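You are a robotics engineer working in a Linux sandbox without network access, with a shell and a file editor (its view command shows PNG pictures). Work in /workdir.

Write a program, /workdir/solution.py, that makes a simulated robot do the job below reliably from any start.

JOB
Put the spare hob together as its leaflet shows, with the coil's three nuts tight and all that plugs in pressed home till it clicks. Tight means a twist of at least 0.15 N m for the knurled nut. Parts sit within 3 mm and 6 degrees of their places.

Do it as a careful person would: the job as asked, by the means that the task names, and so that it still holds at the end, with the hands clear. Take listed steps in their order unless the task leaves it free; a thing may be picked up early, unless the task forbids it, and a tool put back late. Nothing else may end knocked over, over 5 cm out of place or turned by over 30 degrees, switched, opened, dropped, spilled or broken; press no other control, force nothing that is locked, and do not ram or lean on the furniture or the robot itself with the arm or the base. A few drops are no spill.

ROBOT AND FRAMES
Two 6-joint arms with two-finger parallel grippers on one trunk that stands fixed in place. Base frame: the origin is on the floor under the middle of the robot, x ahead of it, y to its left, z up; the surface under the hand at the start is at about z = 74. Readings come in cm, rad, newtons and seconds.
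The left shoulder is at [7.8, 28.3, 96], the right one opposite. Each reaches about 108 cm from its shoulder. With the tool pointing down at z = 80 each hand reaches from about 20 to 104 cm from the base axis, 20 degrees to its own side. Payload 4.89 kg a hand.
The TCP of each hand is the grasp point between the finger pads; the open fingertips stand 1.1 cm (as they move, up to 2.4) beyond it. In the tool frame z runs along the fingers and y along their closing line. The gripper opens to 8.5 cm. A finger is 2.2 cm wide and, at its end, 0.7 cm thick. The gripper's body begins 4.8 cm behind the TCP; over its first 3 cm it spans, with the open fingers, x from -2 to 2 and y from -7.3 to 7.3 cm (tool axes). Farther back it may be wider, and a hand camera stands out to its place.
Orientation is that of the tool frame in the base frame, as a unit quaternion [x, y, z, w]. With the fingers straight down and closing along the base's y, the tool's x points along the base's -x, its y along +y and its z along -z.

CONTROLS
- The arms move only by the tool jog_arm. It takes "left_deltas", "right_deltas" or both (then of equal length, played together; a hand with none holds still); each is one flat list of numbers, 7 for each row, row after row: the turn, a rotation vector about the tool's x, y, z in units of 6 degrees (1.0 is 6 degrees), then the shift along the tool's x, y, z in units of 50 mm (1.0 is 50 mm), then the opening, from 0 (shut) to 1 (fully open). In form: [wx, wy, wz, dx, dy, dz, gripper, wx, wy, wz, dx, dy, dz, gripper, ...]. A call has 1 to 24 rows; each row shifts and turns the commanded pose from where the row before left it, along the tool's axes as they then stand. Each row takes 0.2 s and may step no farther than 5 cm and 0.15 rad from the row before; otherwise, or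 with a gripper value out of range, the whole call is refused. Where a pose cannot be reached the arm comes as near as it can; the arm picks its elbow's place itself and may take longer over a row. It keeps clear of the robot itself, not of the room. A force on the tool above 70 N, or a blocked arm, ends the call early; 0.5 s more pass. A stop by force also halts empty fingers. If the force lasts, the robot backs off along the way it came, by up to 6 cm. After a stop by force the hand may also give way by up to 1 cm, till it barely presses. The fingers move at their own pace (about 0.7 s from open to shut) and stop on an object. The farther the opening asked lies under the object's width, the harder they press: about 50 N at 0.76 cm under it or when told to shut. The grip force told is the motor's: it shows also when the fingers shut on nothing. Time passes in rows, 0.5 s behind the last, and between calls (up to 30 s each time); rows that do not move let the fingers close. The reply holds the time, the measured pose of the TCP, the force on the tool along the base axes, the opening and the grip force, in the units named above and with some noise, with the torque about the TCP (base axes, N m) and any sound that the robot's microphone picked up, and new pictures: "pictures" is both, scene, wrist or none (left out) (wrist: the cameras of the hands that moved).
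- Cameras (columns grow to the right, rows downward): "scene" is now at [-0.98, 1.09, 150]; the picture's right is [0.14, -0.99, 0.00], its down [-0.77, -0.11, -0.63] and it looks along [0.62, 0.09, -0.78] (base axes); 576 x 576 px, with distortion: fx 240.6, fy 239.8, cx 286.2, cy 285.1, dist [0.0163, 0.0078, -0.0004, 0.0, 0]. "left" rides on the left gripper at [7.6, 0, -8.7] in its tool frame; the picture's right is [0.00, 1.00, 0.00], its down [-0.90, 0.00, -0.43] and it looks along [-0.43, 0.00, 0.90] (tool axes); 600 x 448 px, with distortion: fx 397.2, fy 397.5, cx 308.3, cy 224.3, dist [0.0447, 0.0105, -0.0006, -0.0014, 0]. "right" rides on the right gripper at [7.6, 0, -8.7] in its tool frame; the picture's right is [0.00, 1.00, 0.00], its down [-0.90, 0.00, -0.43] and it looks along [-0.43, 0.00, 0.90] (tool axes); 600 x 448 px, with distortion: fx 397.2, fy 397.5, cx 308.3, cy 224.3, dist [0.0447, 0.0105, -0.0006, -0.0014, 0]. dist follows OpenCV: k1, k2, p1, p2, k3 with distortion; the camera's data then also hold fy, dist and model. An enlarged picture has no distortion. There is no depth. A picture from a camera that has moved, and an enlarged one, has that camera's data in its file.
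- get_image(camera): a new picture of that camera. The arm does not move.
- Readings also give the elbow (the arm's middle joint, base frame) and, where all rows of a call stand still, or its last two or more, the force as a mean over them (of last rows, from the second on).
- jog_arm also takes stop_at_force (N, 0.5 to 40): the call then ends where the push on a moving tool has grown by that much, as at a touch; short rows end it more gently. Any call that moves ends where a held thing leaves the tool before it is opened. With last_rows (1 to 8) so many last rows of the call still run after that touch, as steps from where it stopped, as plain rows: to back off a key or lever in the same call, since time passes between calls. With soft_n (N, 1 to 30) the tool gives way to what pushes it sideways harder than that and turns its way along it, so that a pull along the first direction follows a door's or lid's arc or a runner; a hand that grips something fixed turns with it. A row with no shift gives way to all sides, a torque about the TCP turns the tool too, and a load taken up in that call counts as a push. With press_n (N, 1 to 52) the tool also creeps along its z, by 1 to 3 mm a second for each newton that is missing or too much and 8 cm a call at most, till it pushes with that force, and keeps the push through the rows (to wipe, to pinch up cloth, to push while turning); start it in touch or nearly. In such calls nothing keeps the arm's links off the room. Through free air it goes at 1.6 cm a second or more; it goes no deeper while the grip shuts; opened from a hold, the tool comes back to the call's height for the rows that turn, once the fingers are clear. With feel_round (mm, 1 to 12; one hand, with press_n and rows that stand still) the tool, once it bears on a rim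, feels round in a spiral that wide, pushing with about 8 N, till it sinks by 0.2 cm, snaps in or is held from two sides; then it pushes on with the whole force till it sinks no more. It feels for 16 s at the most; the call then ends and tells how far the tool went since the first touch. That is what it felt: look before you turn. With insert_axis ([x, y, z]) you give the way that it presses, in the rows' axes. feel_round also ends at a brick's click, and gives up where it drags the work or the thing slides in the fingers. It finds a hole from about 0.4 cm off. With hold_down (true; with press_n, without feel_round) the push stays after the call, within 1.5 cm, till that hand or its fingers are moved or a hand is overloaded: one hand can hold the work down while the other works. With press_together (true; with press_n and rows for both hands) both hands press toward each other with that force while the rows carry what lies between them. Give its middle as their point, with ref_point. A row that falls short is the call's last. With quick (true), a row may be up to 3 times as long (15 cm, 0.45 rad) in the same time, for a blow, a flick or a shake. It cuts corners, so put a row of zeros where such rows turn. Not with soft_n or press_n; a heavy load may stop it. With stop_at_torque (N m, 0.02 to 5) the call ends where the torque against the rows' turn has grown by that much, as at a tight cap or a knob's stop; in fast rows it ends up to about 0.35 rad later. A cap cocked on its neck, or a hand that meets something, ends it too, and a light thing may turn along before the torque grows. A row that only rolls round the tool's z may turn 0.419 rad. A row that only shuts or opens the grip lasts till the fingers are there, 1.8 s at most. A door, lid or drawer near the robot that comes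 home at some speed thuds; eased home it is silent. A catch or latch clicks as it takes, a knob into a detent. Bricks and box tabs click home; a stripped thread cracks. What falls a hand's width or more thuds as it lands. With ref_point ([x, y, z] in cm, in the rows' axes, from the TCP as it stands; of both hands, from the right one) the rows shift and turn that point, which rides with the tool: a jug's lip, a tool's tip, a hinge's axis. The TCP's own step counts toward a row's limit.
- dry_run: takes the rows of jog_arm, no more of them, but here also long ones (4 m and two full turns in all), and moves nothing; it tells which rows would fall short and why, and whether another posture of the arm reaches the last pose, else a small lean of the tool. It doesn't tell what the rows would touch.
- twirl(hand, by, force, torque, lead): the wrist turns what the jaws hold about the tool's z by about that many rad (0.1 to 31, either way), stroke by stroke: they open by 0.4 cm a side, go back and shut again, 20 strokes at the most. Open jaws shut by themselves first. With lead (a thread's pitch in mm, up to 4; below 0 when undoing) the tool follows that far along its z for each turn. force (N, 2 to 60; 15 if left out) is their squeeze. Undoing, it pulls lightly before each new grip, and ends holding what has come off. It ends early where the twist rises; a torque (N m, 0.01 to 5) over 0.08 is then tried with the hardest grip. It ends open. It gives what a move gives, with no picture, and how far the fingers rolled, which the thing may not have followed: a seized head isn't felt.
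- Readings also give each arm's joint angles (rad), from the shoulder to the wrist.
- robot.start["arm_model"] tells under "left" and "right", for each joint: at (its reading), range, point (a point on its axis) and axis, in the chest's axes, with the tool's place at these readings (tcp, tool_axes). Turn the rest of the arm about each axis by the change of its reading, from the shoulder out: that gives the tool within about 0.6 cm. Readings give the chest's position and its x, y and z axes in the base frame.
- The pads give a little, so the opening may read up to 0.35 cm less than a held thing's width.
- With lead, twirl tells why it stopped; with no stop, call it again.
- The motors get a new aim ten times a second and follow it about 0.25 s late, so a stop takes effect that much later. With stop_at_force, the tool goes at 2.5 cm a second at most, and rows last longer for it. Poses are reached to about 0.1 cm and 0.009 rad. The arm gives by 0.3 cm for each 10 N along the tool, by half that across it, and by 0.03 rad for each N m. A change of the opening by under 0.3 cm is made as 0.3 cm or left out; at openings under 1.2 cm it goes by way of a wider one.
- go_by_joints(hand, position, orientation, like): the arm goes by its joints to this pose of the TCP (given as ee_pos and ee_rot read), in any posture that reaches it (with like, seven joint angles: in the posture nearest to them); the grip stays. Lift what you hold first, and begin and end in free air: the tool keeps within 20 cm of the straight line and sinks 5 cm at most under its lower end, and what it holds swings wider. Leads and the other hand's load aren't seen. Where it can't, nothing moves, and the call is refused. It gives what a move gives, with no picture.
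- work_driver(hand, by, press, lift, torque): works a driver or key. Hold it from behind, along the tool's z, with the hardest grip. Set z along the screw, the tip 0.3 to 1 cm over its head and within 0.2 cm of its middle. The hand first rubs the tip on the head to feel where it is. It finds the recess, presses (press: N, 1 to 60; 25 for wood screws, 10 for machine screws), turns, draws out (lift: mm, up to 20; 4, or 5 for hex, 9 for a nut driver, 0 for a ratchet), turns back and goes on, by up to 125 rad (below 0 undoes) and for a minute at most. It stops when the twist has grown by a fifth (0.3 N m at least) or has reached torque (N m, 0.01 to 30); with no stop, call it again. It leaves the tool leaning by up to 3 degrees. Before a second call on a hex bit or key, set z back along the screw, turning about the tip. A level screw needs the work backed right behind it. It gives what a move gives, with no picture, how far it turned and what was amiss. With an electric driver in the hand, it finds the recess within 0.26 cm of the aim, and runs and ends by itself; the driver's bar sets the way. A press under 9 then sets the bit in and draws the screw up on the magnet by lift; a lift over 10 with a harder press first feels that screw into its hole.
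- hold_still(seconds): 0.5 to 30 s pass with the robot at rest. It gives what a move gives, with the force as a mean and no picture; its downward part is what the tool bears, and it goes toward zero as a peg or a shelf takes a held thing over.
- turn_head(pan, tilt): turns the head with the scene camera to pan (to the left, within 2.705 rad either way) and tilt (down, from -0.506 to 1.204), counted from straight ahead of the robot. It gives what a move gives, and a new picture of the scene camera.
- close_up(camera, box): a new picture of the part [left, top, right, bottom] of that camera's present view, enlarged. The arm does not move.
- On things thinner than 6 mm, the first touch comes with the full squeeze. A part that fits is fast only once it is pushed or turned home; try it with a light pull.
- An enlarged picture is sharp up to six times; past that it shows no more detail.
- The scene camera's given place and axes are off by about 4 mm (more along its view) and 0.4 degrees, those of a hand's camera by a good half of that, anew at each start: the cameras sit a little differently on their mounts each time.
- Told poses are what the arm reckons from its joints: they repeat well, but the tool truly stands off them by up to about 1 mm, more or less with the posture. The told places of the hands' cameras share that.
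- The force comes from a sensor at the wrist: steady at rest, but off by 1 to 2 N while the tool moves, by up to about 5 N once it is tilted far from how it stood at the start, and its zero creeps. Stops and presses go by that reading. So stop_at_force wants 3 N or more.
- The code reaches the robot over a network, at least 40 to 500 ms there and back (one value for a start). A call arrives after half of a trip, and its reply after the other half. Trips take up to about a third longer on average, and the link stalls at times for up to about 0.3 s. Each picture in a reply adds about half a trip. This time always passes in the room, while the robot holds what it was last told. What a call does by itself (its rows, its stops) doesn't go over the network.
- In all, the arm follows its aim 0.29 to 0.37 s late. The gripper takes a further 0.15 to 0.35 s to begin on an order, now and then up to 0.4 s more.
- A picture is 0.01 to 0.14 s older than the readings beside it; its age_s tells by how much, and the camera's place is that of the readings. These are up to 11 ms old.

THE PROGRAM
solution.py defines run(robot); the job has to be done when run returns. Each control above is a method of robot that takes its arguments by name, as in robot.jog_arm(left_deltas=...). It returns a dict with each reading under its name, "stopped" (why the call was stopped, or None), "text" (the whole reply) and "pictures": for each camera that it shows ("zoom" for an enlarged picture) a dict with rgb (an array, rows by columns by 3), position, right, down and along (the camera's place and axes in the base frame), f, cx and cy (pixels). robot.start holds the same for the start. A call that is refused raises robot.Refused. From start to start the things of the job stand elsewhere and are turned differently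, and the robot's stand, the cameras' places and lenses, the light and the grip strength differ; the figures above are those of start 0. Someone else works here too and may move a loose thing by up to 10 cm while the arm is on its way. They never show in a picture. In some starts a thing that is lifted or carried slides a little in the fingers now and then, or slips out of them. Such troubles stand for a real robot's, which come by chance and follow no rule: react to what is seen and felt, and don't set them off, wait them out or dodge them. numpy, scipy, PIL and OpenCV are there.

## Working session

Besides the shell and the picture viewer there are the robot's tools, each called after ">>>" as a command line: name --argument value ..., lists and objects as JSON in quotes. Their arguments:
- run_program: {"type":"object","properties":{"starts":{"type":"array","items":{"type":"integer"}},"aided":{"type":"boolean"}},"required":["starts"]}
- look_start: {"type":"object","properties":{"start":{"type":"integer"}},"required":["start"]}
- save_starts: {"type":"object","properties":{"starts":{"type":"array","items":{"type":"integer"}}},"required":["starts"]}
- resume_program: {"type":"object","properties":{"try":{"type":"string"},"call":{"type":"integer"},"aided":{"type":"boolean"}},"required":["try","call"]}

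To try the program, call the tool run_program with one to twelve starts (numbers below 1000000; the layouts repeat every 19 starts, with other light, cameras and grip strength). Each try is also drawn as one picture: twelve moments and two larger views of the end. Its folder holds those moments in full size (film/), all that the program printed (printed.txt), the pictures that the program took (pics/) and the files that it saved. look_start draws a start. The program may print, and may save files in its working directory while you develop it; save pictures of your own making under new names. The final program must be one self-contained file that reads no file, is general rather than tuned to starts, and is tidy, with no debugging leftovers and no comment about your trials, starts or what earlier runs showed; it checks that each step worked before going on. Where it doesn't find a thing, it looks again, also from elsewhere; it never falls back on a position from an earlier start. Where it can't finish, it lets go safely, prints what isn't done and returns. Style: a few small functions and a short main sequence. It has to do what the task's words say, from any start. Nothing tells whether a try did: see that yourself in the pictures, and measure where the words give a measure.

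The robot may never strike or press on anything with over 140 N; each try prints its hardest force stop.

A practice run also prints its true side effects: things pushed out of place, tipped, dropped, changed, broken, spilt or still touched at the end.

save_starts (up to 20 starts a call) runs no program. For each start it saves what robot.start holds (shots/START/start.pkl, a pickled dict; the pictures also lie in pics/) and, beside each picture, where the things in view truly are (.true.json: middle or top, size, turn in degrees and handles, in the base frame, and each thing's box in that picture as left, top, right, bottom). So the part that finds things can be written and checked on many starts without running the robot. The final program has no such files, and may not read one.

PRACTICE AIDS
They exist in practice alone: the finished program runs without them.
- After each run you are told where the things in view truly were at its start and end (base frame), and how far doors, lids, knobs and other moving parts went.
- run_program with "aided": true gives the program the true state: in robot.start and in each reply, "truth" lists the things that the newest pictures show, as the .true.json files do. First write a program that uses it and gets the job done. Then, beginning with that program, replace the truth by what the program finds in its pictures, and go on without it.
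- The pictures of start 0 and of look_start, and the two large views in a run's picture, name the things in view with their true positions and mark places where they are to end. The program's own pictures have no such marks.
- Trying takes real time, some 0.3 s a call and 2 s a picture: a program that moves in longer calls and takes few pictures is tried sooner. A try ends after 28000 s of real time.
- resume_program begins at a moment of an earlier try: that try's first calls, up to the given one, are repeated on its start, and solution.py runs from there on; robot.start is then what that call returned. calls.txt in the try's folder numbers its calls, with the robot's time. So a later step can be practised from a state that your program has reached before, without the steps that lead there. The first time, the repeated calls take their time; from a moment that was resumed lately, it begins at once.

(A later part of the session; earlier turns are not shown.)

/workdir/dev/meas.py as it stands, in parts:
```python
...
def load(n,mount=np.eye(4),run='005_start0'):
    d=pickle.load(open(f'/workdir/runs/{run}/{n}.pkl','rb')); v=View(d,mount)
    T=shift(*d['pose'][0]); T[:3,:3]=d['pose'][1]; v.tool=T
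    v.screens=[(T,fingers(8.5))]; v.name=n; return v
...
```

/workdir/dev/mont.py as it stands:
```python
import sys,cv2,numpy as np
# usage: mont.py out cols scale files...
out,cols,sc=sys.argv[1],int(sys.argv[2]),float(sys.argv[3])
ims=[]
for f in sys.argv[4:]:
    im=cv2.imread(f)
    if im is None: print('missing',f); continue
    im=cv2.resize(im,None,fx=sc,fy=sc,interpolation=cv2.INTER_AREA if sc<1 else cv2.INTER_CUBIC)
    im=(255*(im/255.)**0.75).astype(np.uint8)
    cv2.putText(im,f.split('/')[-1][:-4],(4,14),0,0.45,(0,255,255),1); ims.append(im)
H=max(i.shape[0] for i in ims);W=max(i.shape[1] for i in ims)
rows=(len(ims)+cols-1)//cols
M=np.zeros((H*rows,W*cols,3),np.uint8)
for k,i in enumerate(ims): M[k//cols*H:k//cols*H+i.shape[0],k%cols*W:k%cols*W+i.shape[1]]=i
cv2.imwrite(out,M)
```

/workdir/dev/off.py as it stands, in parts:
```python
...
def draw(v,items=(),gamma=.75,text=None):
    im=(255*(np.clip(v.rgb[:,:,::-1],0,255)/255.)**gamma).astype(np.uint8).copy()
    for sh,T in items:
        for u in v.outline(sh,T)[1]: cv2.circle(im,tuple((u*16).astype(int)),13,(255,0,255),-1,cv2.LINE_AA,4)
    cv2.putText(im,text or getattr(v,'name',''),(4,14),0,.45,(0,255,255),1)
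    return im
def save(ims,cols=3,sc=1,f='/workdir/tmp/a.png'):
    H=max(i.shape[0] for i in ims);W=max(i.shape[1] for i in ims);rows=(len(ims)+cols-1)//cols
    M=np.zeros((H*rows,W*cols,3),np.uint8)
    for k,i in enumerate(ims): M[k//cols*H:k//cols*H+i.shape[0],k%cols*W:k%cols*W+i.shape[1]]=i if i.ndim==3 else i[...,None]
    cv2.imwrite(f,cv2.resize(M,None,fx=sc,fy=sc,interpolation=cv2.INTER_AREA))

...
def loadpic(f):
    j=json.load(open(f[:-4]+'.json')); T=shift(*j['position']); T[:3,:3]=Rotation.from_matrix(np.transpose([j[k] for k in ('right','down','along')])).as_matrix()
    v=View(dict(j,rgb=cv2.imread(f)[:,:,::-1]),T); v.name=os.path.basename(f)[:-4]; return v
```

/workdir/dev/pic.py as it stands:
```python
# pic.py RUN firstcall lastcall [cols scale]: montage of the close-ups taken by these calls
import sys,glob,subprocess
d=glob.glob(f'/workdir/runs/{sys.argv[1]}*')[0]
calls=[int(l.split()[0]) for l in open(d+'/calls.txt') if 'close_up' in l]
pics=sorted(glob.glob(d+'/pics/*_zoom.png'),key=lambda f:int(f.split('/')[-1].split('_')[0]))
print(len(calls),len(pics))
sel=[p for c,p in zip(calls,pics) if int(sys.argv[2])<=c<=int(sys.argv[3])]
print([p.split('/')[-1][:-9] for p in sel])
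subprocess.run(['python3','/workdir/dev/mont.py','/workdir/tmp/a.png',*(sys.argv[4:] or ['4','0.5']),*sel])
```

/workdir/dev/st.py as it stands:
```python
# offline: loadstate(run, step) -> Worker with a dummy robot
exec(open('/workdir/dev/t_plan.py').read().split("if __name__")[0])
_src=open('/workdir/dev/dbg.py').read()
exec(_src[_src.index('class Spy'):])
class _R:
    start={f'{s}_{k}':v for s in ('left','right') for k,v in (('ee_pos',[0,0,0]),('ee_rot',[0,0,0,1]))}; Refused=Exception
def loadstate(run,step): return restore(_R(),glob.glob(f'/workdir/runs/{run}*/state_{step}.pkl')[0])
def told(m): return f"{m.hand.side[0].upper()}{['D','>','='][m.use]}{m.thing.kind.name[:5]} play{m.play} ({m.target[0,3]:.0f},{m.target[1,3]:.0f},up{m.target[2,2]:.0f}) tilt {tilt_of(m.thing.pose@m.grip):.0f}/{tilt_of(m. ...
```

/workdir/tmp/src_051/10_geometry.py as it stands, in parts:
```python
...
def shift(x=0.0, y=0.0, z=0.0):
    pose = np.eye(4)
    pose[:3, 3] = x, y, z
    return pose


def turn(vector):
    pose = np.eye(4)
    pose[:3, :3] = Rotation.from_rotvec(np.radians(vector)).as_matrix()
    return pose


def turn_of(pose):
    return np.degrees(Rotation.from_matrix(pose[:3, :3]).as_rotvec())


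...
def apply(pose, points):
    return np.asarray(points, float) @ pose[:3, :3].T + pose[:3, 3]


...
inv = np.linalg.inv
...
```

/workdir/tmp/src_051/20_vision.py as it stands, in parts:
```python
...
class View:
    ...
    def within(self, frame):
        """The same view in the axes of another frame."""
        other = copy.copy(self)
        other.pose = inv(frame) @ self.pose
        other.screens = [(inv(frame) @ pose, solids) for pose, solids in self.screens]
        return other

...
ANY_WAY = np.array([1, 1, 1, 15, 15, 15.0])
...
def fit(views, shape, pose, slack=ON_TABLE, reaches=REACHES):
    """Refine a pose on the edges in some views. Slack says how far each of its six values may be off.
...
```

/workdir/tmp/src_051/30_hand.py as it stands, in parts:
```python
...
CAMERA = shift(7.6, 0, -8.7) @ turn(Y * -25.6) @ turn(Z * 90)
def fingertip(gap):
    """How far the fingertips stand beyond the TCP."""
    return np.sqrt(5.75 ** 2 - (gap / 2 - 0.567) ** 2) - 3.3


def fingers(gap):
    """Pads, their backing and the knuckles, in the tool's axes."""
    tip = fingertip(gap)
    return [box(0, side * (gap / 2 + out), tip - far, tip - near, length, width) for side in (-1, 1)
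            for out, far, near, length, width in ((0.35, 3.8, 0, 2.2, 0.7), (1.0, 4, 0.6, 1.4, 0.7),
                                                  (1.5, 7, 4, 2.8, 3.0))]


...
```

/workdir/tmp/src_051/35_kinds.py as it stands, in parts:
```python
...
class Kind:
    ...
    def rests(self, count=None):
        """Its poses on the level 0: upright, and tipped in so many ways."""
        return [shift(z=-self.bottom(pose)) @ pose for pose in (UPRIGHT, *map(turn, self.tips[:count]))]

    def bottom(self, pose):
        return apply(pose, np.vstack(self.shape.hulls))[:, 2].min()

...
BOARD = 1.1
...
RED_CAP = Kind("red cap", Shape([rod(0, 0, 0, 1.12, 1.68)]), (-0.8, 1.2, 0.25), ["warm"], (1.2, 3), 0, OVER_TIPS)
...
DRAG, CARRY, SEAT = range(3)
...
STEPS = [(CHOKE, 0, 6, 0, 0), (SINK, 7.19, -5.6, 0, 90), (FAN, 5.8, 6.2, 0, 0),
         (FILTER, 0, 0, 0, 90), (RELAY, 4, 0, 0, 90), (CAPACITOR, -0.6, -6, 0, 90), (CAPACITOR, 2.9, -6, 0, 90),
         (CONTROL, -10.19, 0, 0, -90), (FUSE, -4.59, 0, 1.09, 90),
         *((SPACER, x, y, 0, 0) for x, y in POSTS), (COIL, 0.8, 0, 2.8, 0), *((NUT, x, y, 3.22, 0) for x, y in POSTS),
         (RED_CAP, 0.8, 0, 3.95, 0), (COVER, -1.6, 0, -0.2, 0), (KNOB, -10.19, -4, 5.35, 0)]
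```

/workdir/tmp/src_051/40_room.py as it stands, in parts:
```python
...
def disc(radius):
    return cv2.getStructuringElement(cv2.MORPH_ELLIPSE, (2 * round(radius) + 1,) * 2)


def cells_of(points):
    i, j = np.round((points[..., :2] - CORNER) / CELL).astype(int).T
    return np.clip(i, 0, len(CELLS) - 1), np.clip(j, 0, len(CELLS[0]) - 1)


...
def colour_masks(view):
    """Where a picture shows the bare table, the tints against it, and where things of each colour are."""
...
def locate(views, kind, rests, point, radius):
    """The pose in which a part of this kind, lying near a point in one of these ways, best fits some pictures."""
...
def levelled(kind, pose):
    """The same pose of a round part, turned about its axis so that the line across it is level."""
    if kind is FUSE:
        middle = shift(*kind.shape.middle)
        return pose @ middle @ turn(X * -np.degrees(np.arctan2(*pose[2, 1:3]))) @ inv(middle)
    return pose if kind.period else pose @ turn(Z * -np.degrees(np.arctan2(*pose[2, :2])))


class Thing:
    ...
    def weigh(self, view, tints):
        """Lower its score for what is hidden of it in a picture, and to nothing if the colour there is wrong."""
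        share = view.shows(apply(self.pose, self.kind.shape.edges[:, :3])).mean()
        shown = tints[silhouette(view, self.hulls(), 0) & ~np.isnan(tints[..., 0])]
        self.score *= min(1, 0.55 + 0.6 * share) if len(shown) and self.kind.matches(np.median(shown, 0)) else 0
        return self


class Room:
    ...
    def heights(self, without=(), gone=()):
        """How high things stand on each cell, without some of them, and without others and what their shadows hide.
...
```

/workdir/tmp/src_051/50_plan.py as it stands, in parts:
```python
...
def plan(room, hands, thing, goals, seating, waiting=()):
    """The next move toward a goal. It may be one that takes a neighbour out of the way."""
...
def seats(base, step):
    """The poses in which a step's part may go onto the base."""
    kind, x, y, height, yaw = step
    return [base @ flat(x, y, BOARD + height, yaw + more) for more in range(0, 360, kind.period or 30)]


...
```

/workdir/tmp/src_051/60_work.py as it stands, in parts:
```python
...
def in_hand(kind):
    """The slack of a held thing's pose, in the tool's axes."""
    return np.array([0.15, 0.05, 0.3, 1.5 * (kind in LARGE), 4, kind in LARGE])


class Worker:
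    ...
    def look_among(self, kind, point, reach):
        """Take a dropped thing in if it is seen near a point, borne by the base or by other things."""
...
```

View /workdir/tmp/a.png

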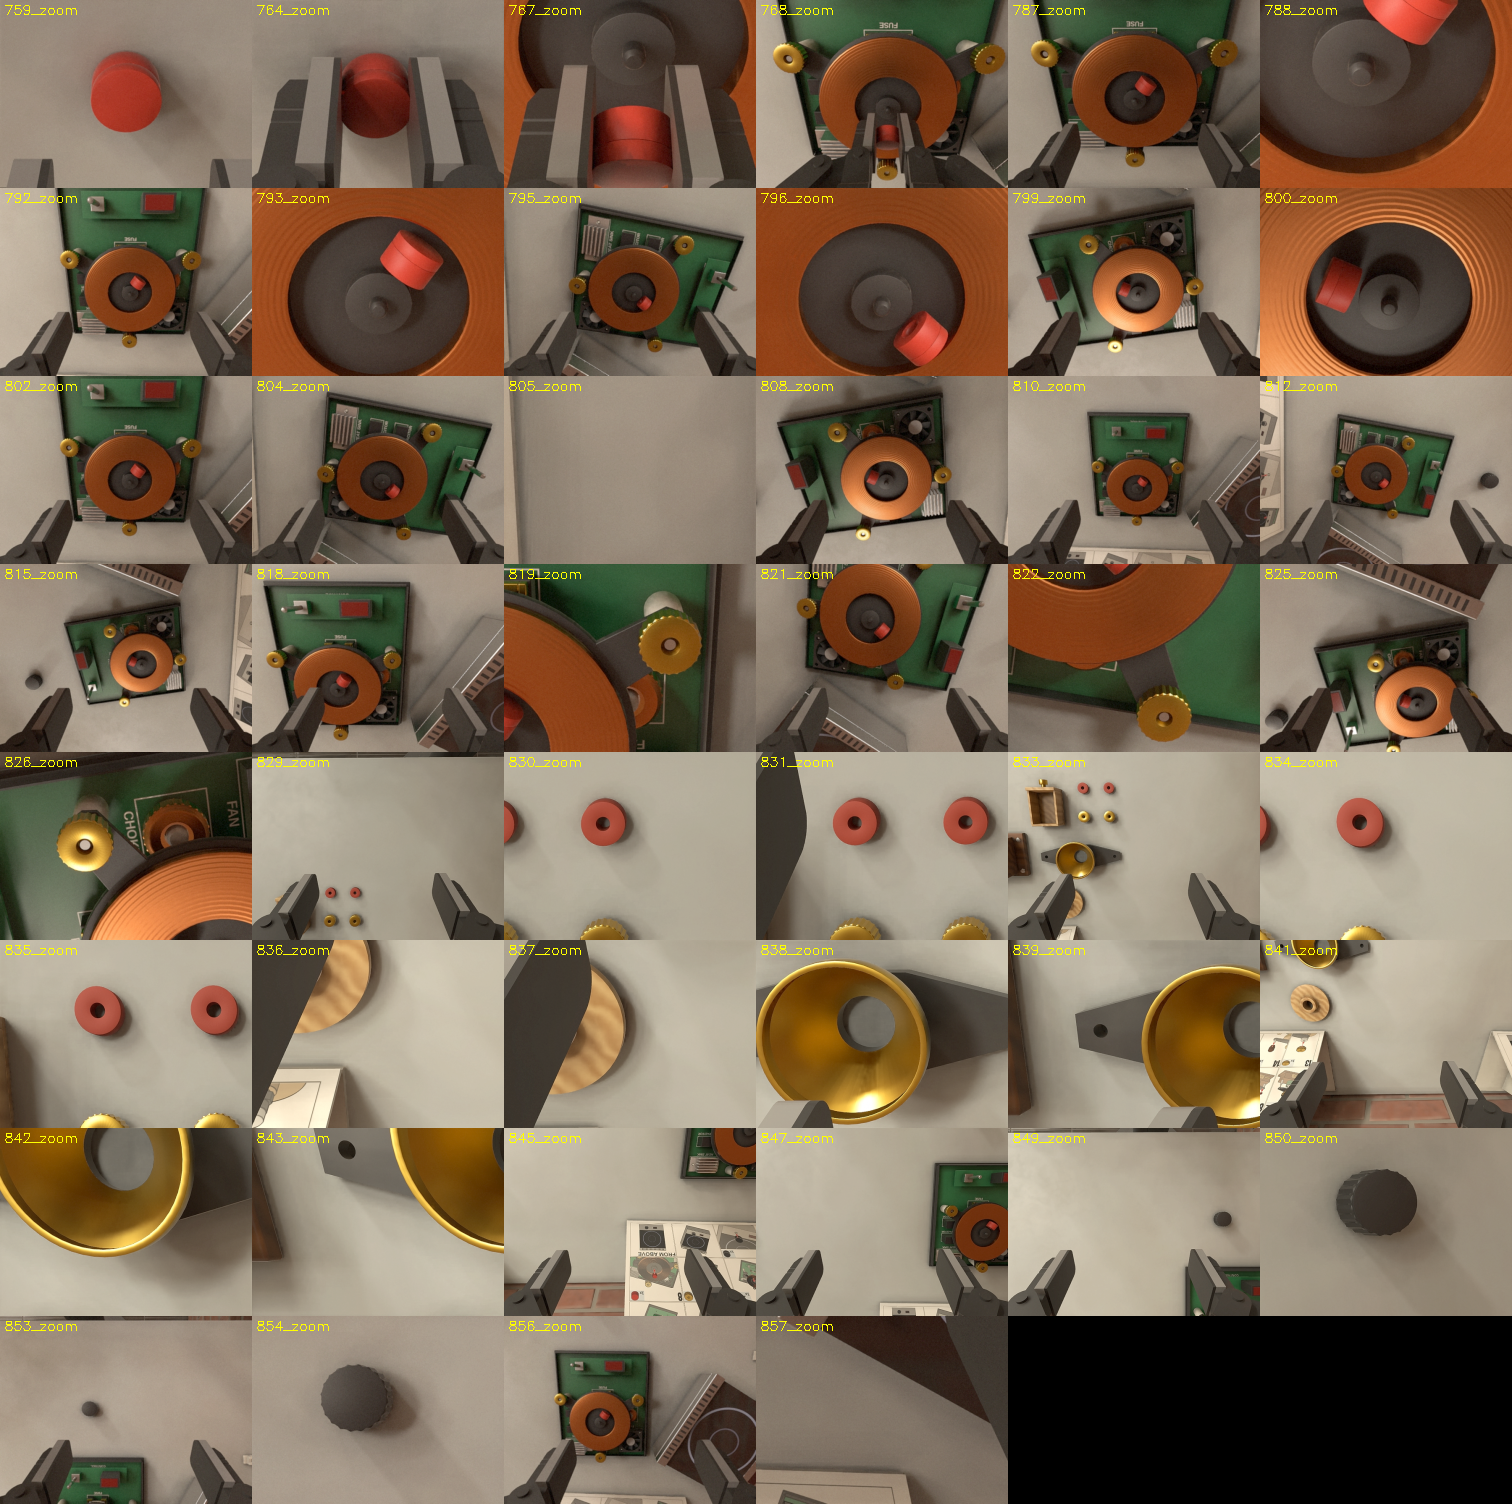

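```bash
cd /workdir && for n in 759 764 767 768; do python3 -c "
import json;j=json.load(open('runs/051_start88/pics/${n}_zoom.json'));print($n,j['position'],j['along'],j['right'])"; done; cat src/20_vision.py; ls runs/051_start88/film
```

```text
759 [38.2, 0.46, 90.53] [0.4242, 0.0109, -0.9055] [-0.0143, 0.9999, 0.0053]
764 [38.17, -0.07, 85.71] [0.4302, 0.0364, -0.9021] [-0.0917, 0.9958, -0.0035]
767 [61.64, 13.05, 92.48] [0.4328, 0.0019, -0.9015] [0.0021, 1.0, 0.0031]
768 [61.64, 13.05, 92.48] [0.4326, 0.0019, -0.9016] [0.0021, 1.0, 0.0031]


# ---------------------------------------------------------------- fitting shapes to pictures

class View:
    """An undistorted picture, its camera's pose and the solids that stand in its way."""

    def __init__(self, picture, pose, screens=()):
        self.pose = pose
        self.f, self.centre = picture["f"], np.array([picture["cx"], picture["cy"]])
        self.rgb = picture["rgb"].astype(np.float32)
        self.size = np.array(self.rgb.shape[1::-1])
        self.screens = list(screens)
        self.blurs = {}

    @property
    def eye(self):
        return self.pose[:3, 3]

    def within(self, frame):
        """The same view in the axes of another frame."""
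        other = copy.copy(self)
        other.pose = inv(frame) @ self.pose
        other.screens = [(inv(frame) @ pose, solids) for pose, solids in self.screens]
        return other

    def project(self, points):
        local = apply(inv(self.pose), points)
        return self.centre + self.f * local[..., :2] / np.maximum(local[..., 2:], 1e-3)

    def ground(self, pixels, z):
        """Where the rays through these pixels meet the level z."""
        flat_rays = (np.asarray(pixels, float) - self.centre) / self.f
        rays = np.concatenate([flat_rays, np.ones_like(flat_rays[..., :1])], -1) @ self.pose[:3, :3].T
        return self.eye + rays * (z - self.eye[2]) / rays[..., 2:]

    def scale(self, point):
        """Pixels per cm at a point."""
        return self.f / max(apply(inv(self.pose), point)[2], 1.0)

    def shows(self, points, margin=3):
        pixels = self.project(points)
        seen = ((pixels > margin) & (pixels < self.size - 1 - margin)).all(1)
        for pose, solids in self.screens:
            seen &= ~blocked(apply(inv(pose), points), apply(inv(pose), self.eye), solids)
        return seen

    def tones(self, blur):
        """The picture on a scale that weighs dark and light edges alike."""
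        blur = round(2 ** (round(2 * np.log2(blur)) / 2), 2)
        if blur not in self.blurs:
            self.blurs[blur] = cv2.GaussianBlur(np.log(self.rgb + 0.25 * np.median(self.rgb) + 5), (0, 0), blur)
        return self.blurs[blur]

    def outline(self, shape, pose):
        """The visible edge points of a shape, with their pixels, normals there and line flags."""
        points, tangents, is_line = shape.outline(apply(inv(pose), self.eye))
        seen = self.shows(apply(pose, points))
        points, tangents, is_line = points[seen], tangents[seen], is_line[seen]
        pixels = self.project(apply(pose, points))
        along = self.project(apply(pose, points + 0.01 * tangents)) - pixels
        return points, pixels, along[:, ::-1] * [-1, 1] / (norm(along, axis=1)[:, None] + 1e-9), is_line


def sample(image, pixels):
    pixels = pixels.astype(np.float32)
    return cv2.remap(image, pixels[..., 0], pixels[..., 1], cv2.INTER_LINEAR, borderMode=cv2.BORDER_REPLICATE)


def match(view, shape, pose, reach):
    """For each visible edge point: the nearby edge in the picture, its normal and its strength (0 to 1)."""
    points, pixels, normals, is_line = view.outline(shape, pose)
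    if len(points) == 0:
        return points, pixels, normals, np.zeros(0)
    scale = view.scale(apply(pose, points.mean(0)))
    step = max(reach * scale / 8, 0.5)
    offsets = np.arange(-10, 11) * step
    blur = max(0.7 * step, 0.8, 0.012 * scale)
    spots = pixels[:, None] + normals[:, None] * offsets[:, None]
    along = (normals[:, ::-1] * [-1, 1])[:, None] * 1.5 * blur
    tones = sum(sample(view.tones(blur), spots + side * along) for side in (-1, 0, 1)) / 3
    response = norm(tones[:, 2:] - tones[:, :-2], axis=2) * blur / step
    if is_line.any():
        wide = max(blur, 0.035 * scale)
        across = normals[is_line, None] * 2 * wide
        mid, left, right = (sample(view.tones(wide), spots[is_line, 1:-1] + k * across).sum(2) for k in (0, -1, 1))
        response[is_line] = np.maximum(2 * mid - left - right - 0.5 * abs(left - right), 0) / 3
    peaks = (response[:, 1:-1] >= response[:, :-2]) & (response[:, 1:-1] > response[:, 2:])
    worth = peaks * np.sqrt(response[:, 1:-1]) * np.exp(-0.5 * (np.arange(-8, 9) / 6) ** 2)
    best, rows = worth.argmax(1) + 1, np.arange(len(points))
    before, top, after = (response[rows, best + k] for k in (-1, 0, 1))
    fine = np.clip(0.5 * (before - after) / np.minimum(before - 2 * top + after, -1e-9), -0.5, 0.5)
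    strength = np.clip((top - 0.02) / 0.1, 0, 1) * (worth.max(1) > 0)
    return points, pixels + normals * ((best - 9 + fine) * step)[:, None], normals, strength


def misfit(view, pose, found):
    """How far (cm) each matched edge lies from where the pose puts it."""
    points, pixels, normals, _ = found
    placed = apply(pose, points)
    return ((view.project(placed) - pixels) * normals).sum(1) / view.scale(placed.mean(0))


def score_of(found):
    return found[1]


ON_TABLE = np.array([3, 3, 0, 0, 0, 30.0])
ANY_WAY = np.array([1, 1, 1, 15, 15, 15.0])
REACHES = (0.4, 0.3, 0.2, 0.12, 0.07, 0.05)
FROM_AFAR = (1.5, 1.0, 0.6, *REACHES)


def fit(views, shape, pose, slack=ON_TABLE, reaches=REACHES):
    """Refine a pose on the edges in some views. Slack says how far each of its six values may be off.

    Returns the pose and the share of the shape's edges that was found in place.
    """
    free, moved = np.flatnonzero(slack), np.zeros(6)
    for reach in reaches:
        matches = [(view, match(view, shape, nudged(pose, moved), reach)) for view in views]
        matches = [(view, found) for view, found in matches if len(found[0]) > 8]
        if not matches:
            return pose, 0.0
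        strength = np.concatenate([found[3] for _, found in matches])

        def errors(step):
            return np.concatenate([misfit(view, nudged(pose, step), found) for view, found in matches])

        for _ in range(3):
            error = errors(moved)
            slopes = np.array([errors(moved + 0.01 * np.eye(6)[k]) - error for k in free]).T / 0.01
            weighted = slopes.T * strength / (1 + (3 * error / reach) ** 2) ** 2 / 0.06 ** 2
            prior = 1 / slack[free] ** 2
            moved[free] -= np.linalg.solve(weighted @ slopes + np.diag(prior), weighted @ error + prior * moved[free])
    near = max(0.04, 1.0 / min(view.scale(pose[:3, 3]) for view, _ in matches))
    return nudged(pose, moved), float(np.mean(strength * np.exp(-0.5 * (errors(moved) / near) ** 2)))


def edge_maps(view, grids, step):
    """For eight directions, how clearly a picture shows an edge at each point of some level grids."""
    tones = view.tones(max(0.8, 0.7 * step * view.scale(grids.mean((0, 1, 2)))))
    slopes = np.stack(np.gradient([sample(tones, view.project(grid)) for grid in grids], axis=(1, 2)), -1)
    across = np.array([norm(slopes @ np.float32([np.cos(a), np.sin(a)]), axis=3) for a in np.arange(8) * np.pi / 8])
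    return np.clip((across - np.roll(across, 4, 0)) / 0.08, 0, 1) ** 0.7


def search(views, shape, poses, radius, step=0.12, lifts=(0,)):
    """Slide each pose by up to radius in x and y, and by the lifts, to where its edges lie best on the pictures'.

    Returns these poses with their scores, the best first.
    """
    centre, span = apply(poses[0], shape.middle), int(radius / step)
    margin, wide = int(1.3 * shape.radius / step) + 8, 2 * span + 1
    axis = np.arange(-span - margin, span + margin + 1) * step
    grids = np.stack(np.broadcast_arrays(axis[:, None], axis, np.reshape(lifts, (-1, 1, 1))), -1) + centre
    maps, found = [edge_maps(view, grids, step) for view in views], []
    for pose in poses:
        votes, count = np.zeros((len(lifts), wide, wide), np.float32), 0
        for view, evidence in zip(views, maps):
            _, pixels, normals, _ = view.outline(shape, pose)
            pixels, normals = (part[::len(part) * len(views) // 200 + 1] for part in (pixels, normals))
            spots = view.ground(pixels, centre[2])
            along = view.ground(pixels + normals[:, ::-1] * [1, -1], centre[2]) - spots
            facing = np.round(np.arctan2(along[:, 0], -along[:, 1]) * 8 / np.pi).astype(int) % 8
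            cells = np.clip(np.round((spots - centre)[:, :2] / step).astype(int) + margin, 0, 2 * margin)
            for k, (i, j) in zip(facing, cells):
                votes += evidence[k, :, i:i + wide, j:j + wide]
            count += len(spots)
        level, i, j = np.unravel_index(votes.argmax(), votes.shape)
        slid = shift((i - span) * step, (j - span) * step, lifts[level]) @ pose
        found.append((slid, votes.max() / count if count > 8 else 0))
    return sorted(found, key=score_of, reverse=True)
00_0s.png
01_44s.png
02_102s.png
03_166s.png
04_261s.png
05_404s.png
06_630s.png
07_778s.png
08_962s.png
09_1222s.png
10_1666s.png
11_2037s.png
```

```bash
cd /workdir && python3 dev/pic.py 051_start88 395 560 7 0.33
```

```text
412 412
['443', '450', '458', '466', '469', '470', '481', '487', '495', '500', '510', '516', '519', '520', '531', '538', '548', '549', '550', '551', '553', '558', '561', '562', '572', '577', '580', '581', '591', '592', '595', '601', '604', '605', '613', '614']
```

View /workdir/tmp/a.png

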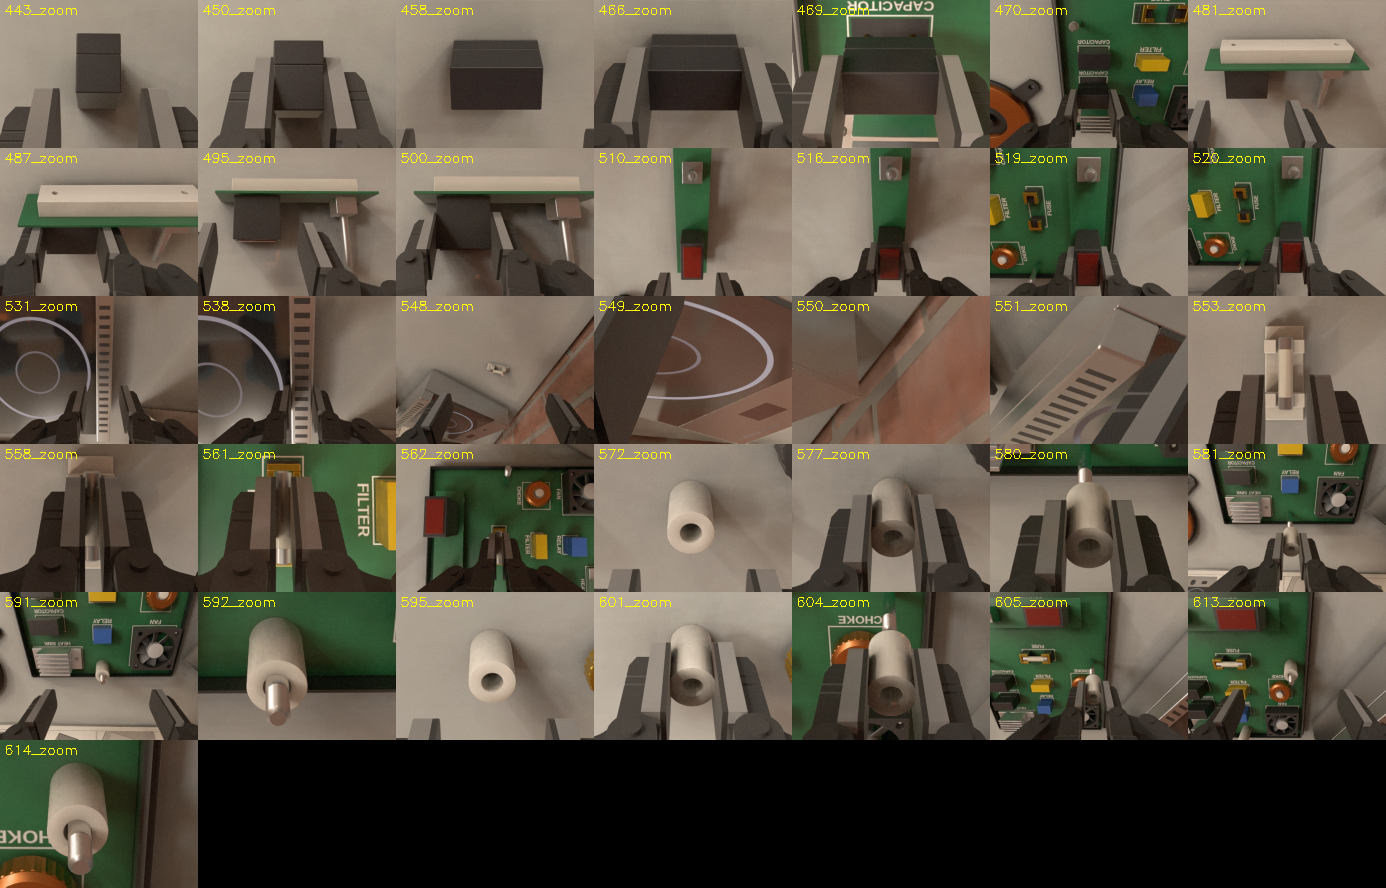

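```bash
cd /workdir && mkdir -p tmp/p88 && cp runs/051_start88/pics/{759,764,767,768,787,788,79?,80?,81?}_zoom.* tmp/p88/ && cat src/10_geometry.py | sed -n '/^class Shape/,$p' && cat > dev/t_88.py <<'E'
exec(open('/workdir/dev/off.py').read())
a,b=[loadpic(f'/workdir/tmp/p88/{n}_zoom.png') for n in (764,767)]
K=RED_CAP
def tool_of(v): return v.pose@inv(CAMERA)@shift(z=.27)
ta,tb=tool_of(a),tool_of(b)
pose,sc=locate([a],K,[shift(z=74)],np.array([45.7,.6,74.5]),1.0); print(sc,pose[:3,3])
ta=shift(*(pose-ta)[:2,3])@ta; tb=b.pose@inv(a.pose)@ta
a.screens=[(ta,fingers(1.68))]; b.screens=[(tb,fingers(1.68))]
va,vb=a.within(ta),b.within(tb)
before,s0=fit([va],K.shape,inv(ta)@pose,in_hand(K)); print('first',s0,before[:3,3])
for way in (0,.3,.6,.9):
    p,s=fit([vb],K.shape,shift(z=way)@before,in_hand(K)); print(way,round(s,2),(p-before)[:3,3],turn_of(p@inv(before)))
p0=fit([vb],K.shape,before,in_hand(K))[0]
res=[]; mid=apply(before,K.shape.middle)
for ang in range(-90,91,15):
  for dx in (-1.2,-.8,-.4,0,.4):
    for dz in (-1.2,-.8,-.4,0,.4):
        st=shift(dx,0,dz)@shift(*mid)@turn(Y*ang)@shift(*-mid)@before
        res.append(fit([vb],K.shape,st,np.array([.5,.05,.5,0,15,0])))
res.sort(key=score_of,reverse=True)
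for p,s in res[:5]: print(round(s,2),apply(p,K.shape.middle)-mid,turn_of(p@inv(before)))
save([draw(va,[(K.shape,before)]),draw(vb,[(K.shape,p0)]),draw(vb,[(K.shape,res[0][0])])],3,.8)
E
python3 dev/t_88.py; for f in runs/0[2-5]*/log.txt; do awk -v f=$f '/^MOVE/{m=$3} /^held/{print $2,m,$3,f}' $f; done | sort -n | head -40
```

```text
class Shape:
    """Boxes and rods, with further edges (marks) and thin bright lines drawn on them.

    The plain solids hide what is behind them, but their own edges are not looked for.
    """

    def __init__(self, solids=(), marks=(), lines=(), plain=(), pitch=0.12):
        self.solids, self.pitch = list(solids) + list(plain), pitch
        self.rods = [solid for solid in solids if solid[0] is not None]
        self.lines = np.vstack([np.zeros((0, 6)), *lines])
        uprights = [segment(middle + half * [i, j, -1], middle + half * [i, j, 1], pitch)
                    for axis, middle, half in solids if axis is None for i in (-1, 1) for j in (-1, 1)]
        self.edges = np.vstack([*marks, *(ends_of(solid, pitch) for solid in solids), *uprights])
        self.hulls = [apply(shift(*middle), half * CUBE) if axis is None else ends_of((axis, middle, half), 1.0)[:, :3]
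                      for axis, middle, half in self.solids]
        self.middle = (self.edges[:, :3].min(0) + self.edges[:, :3].max(0)) / 2
        self.radius = norm(self.edges[:, :3] - self.middle, axis=1).max()

    def skin(self):
        return skin(self.solids, 0.6 + self.radius / 40)

    def outline(self, eye):
        """Points, tangents and is-a-line flags of the edges that an eye (in the shape's axes) sees."""
        edges = [self.lines, self.edges]
        for axis, middle, half in self.rods:
            along, radius = np.eye(3)[axis], half[axis - 1]
            away = (eye - middle) * (1 - along)
            share = radius / max(norm(away), 1e-6)
            for side in (-1, 1) if share < 0.8 else ():
                rim = middle + share * (share * away + side * np.sqrt(1 - share ** 2) * np.cross(along, away))
                edges.append(segment(rim - half * along, rim + half * along, self.pitch))
        edges = np.vstack(edges)
        seen = ~blocked(edges[:, :3], eye, self.solids)
        return edges[seen, :3], edges[seen, 3:], (np.arange(len(edges)) < len(self.lines))[seen]


class Group:
    """Shapes in fixed poses that hide one another. It serves as one shape, of the size of the first."""

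    def __init__(self, members):
        self.members = members
        self.middle, self.radius = members[0][1].middle, members[0][1].radius

    def outline(self, eye):
        parts = [(pose, *shape.outline(apply(inv(pose), eye))) for pose, shape in self.members]
        edges = np.vstack([np.c_[apply(pose, points), tangents @ pose[:3, :3].T, is_line]
                           for pose, points, tangents, is_line in parts])
        for pose, shape in self.members:
            edges = edges[~blocked(apply(inv(pose), edges[:, :3]), apply(inv(pose), eye), shape.solids)]
        return edges[:, :3], edges[:, 3:6], edges[:, 6] > 0
0.8347756195283796 [46.168  0.906 74.   ]
first 0.8904870252942897 [0.006 0.009 2.636]
0 0.51 [ 0.022 -0.013  0.102] [-0.     0.049  0.   ]
0.3 0.51 [ 0.014 -0.003  0.393] [-0.    -0.065  0.   ]
0.6 0.5 [-0.029 -0.006  0.483] [-0.    -0.144 -0.   ]
0.9 0.61 [ 0.027 -0.001  0.93 ] [-0.     0.651 -0.   ]
0.94 [-1.347  0.008 -1.408] [-0.    37.213 -0.   ]
0.91 [-0.154  0.004 -1.262] [-0.    30.678 -0.   ]
0.91 [-0.17   0.005 -1.244] [-0.    30.628 -0.   ]
0.89 [-0.19   0.005 -1.184] [-0.    32.413  0.   ]
0.89 [-0.154  0.005 -1.228] [-0.   32.45  0.  ]
0.37 knob 0.12 runs/021_start36/log.txt
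0.42 control 0.19 runs/021_start34/log.txt
0.43 control 0.05 runs/021_start32/log.txt
0.43 heat 0.17 runs/021_start33/log.txt
0.46 knob 0.14 runs/021_start36/log.txt
0.48 control 0.11 runs/021_start32/log.txt
0.48 fuse 0.12 runs/026_start44/log.txt
0.49 cover 0.43 runs/021_start36/log.txt
0.49 heat 0.73 runs/022_start32/log.txt
0.50 control 0.03 runs/021_start35/log.txt
0.50 knob 0.07 runs/021_start36/log.txt
0.51 control 0.24 runs/021_start56/log.txt
0.51 heat 0.46 runs/022_start32/log.txt
0.51 knob 0.19 runs/021_start36/log.txt
0.52 filter 0.23 runs/021_start35/log.txt
0.52 heat 0.35 runs/022_start32/log.txt
0.52 knob 0.17 runs/021_start36/log.txt
0.52 knob 0.25 runs/021_start36/log.txt
0.54 heat 0.11 runs/023_start45/log.txt
0.55 control 0.09 runs/022_start56/log.txt
0.55 heat 0.11 runs/022_start34/log.txt
0.55 heat 0.13 runs/022_start32/log.txt
0.55 heat 0.15 runs/023_start39/log.txt
0.56 heat 0.24 runs/022_start32/log.txt
0.56 heat 0.90 runs/021_start56/log.txt
0.57 heat 0.08 runs/022_start35/log.txt
0.57 heat 0.14 runs/022_start32/log.txt
0.57 heat 0.27 runs/022_start32/log.txt
0.57 knob 0.05 runs/021_start36/log.txt
0.57 knob 0.18 runs/021_start36/log.txt
0.58 knob 0.06 runs/021_start36/log.txt
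0.58 knob 0.25 runs/021_start36/log.txt
0.58 knob 0.26 runs/021_start36/log.txt
0.59 fuse 0.12 runs/023_start43/log.txt
0.59 knob 0.02 runs/021_start36/log.txt
0.60 knob 0.05 runs/021_start36/log.txt
0.60 knob 0.07 runs/021_start36/log.txt
0.60 knob 0.28 runs/021_start36/log.txt
0.60 relay 0.07 runs/021_start35/log.txt
0.61 cover 0.33 runs/022_start56/log.txt
```

View /workdir/tmp/a.png

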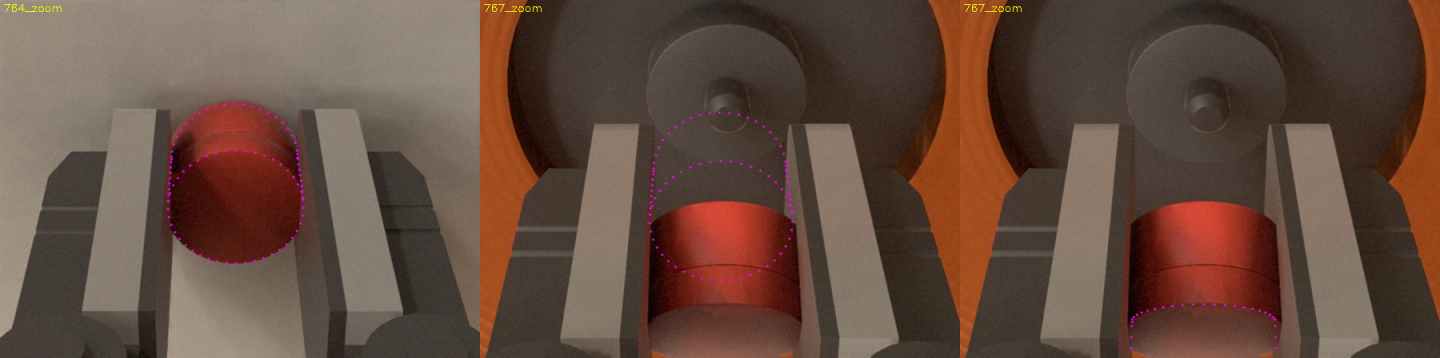

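```bash
cd /workdir && ls runs/*/s*_held.pkl | wc -l; ls runs/*_start{12,31,50,69}/state_16.pkl 2>/dev/null; python3 dev/pic.py 051_start88 791 822 7 0.3
```

```text
888
runs/030_start50/state_16.pkl
412 412
['859', '860', '861', '862', '863', '864', '866', '867', '868', '871', '872', '874', '877', '878', '880', '881', '884', '885', '888', '889']
```

View /workdir/tmp/a.png

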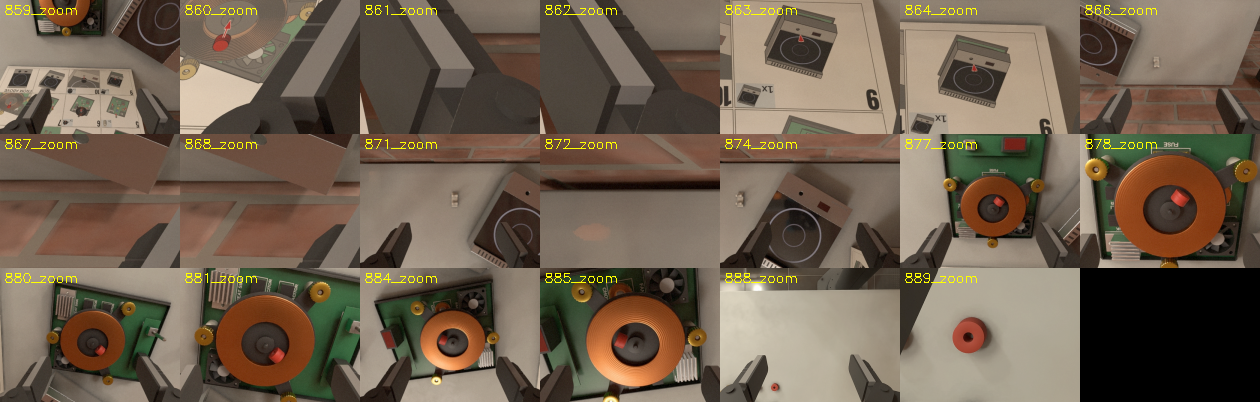

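```bash
cd /workdir && cp runs/051_start88/pics/{877,878,880,881,884,885}_zoom.* tmp/p88/ && cat > dev/t_88b.py <<'E'
exec(open('/workdir/dev/st.py').read())
def log(*a): print(*a)
w=loadstate('030_start50',16); room=w.room
room.things=[t for t in room.things if t.kind is not RED_CAP]
print(w.base.pose[:3,3])
class FH:
    def __init__(s,ns): s.ns=list(ns)
    def look(s,pts=None):
        v=loadpic(f'/workdir/tmp/p88/{s.ns.pop(0)}_zoom.png'); v.screens=[(v.pose@inv(CAMERA),fingers(8.5))]; SEEN.append(v); return v
point=apply(w.base.pose,[.8,0,BOARD+3.95+.56])
for ns,reach in ((((792,793),(795,796),(799,800)),1.0),(((877,878),(880,881),(884,885)),6)):
    SEEN=[]; w.go_round=lambda p,k:(FH(n) for n in ns); t0=time.time()
    w.look_among(RED_CAP,point,reach); print(time.time()-t0)
    print([(t.middle,t.pose[2,:3]) for t in room.things if t.kind is RED_CAP])
views=SEEN[1::2]
res=[]
for z in (78.3,78.5,78.7):
    p,s=locate(views,RED_CAP,[shift(z=z)@RED_CAP.rests()[1]],point,3); res.append(fit(views,RED_CAP.shape,p,ANY_WAY))
p,s=max(res,key=score_of); print('direct',s,apply(p,RED_CAP.shape.middle),p[2,:3],RED_CAP.bottom(p))
room.things=[t for t in room.things if t.kind is not RED_CAP]
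h=cv2.erode(np.float32(room.heights()),disc(1)); pts=apply(p,RED_CAP.shape.skin); print('sunk',(pts[:,2]<h[cells_of(pts)]-.5).mean())
print([Thing(RED_CAP,p,s).weigh(v,colour_masks(v)[1]).score for v in SEEN[::2]])
save([draw(v,[(RED_CAP.shape,p)]) for v in views],3,1)
t=Thing(RED_CAP,levelled(RED_CAP,p),.9); room.things.append(t); t0=time.time()
for _ in range(4):
    m=plan(room,w.hands,t,seats(w.base.pose,STEPS[16]),True); print(told(m),m.width,apply(inv(m.grip),RED_CAP.shape.middle)-[0,0,fingertip(m.width)],time.time()-t0); t.pose=m.target
    if m.use==SEAT: break
E
timeout 550 python3 dev/t_88b.py
```

```text
[68.607 13.238 74.   ]
HUNT red cap [69.407 13.24  79.61 ] 1.0
spotted [(0.0, 69.4, 13.2, 80.2, 1.0), (0.5, 69.5, 14.3, 79.9, -0.1), (0.49, 69.2, 13.4, 79.5, 1.0), (0.49, 68.5, 13.2, 80.9, 0.6)]
best 0.0 [69.537 14.285 79.886] -0.060408159364802295

5.179920673370361
[]
HUNT red cap [69.407 13.24  79.61 ] 6
spotted [(0.0, 69.4, 13.2, 80.2, 1.0), (0.57, 67.5, 14.2, 80.0, 0.9), (0.57, 65.4, 7.2, 79.2, -0.0), (0.56, 65.5, 7.4, 79.4, 0.3)]
best 0.5701356550060793 [67.538 14.242 79.99 ] 0.8792206555769593

6.279587268829346
[(array([67.538, 14.242, 79.99 ]), array([-0.   ,  0.476,  0.879]))]
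direct 0.6500990810507489 [67.852 14.268 79.21 ] [-0.005  1.     0.014] 78.36286711562238
sunk 0.13636363636363635
[np.float64(0.583611675034195), np.float64(0.583611675034195), np.float64(0.583611675034195)]Traceback (most recent call last):
  File "/workdir/dev/t_88b.py", line 26, in <module>
    m=plan(room,w.hands,t,seats(w.base.pose,STEPS[16]),True); print(told(m),m.width,apply(inv(m.grip),RED_CAP.shape.middle)-[0,0,fingertip(m.width)],time.time()-t0); t.pose=m.target
  File "/workdir/src/50_plan.py", line 171, in plan
    raise Trouble(f"the hands cannot get the {thing.kind.name} to its place")
Trouble: the hands cannot get the red cap to its place
```

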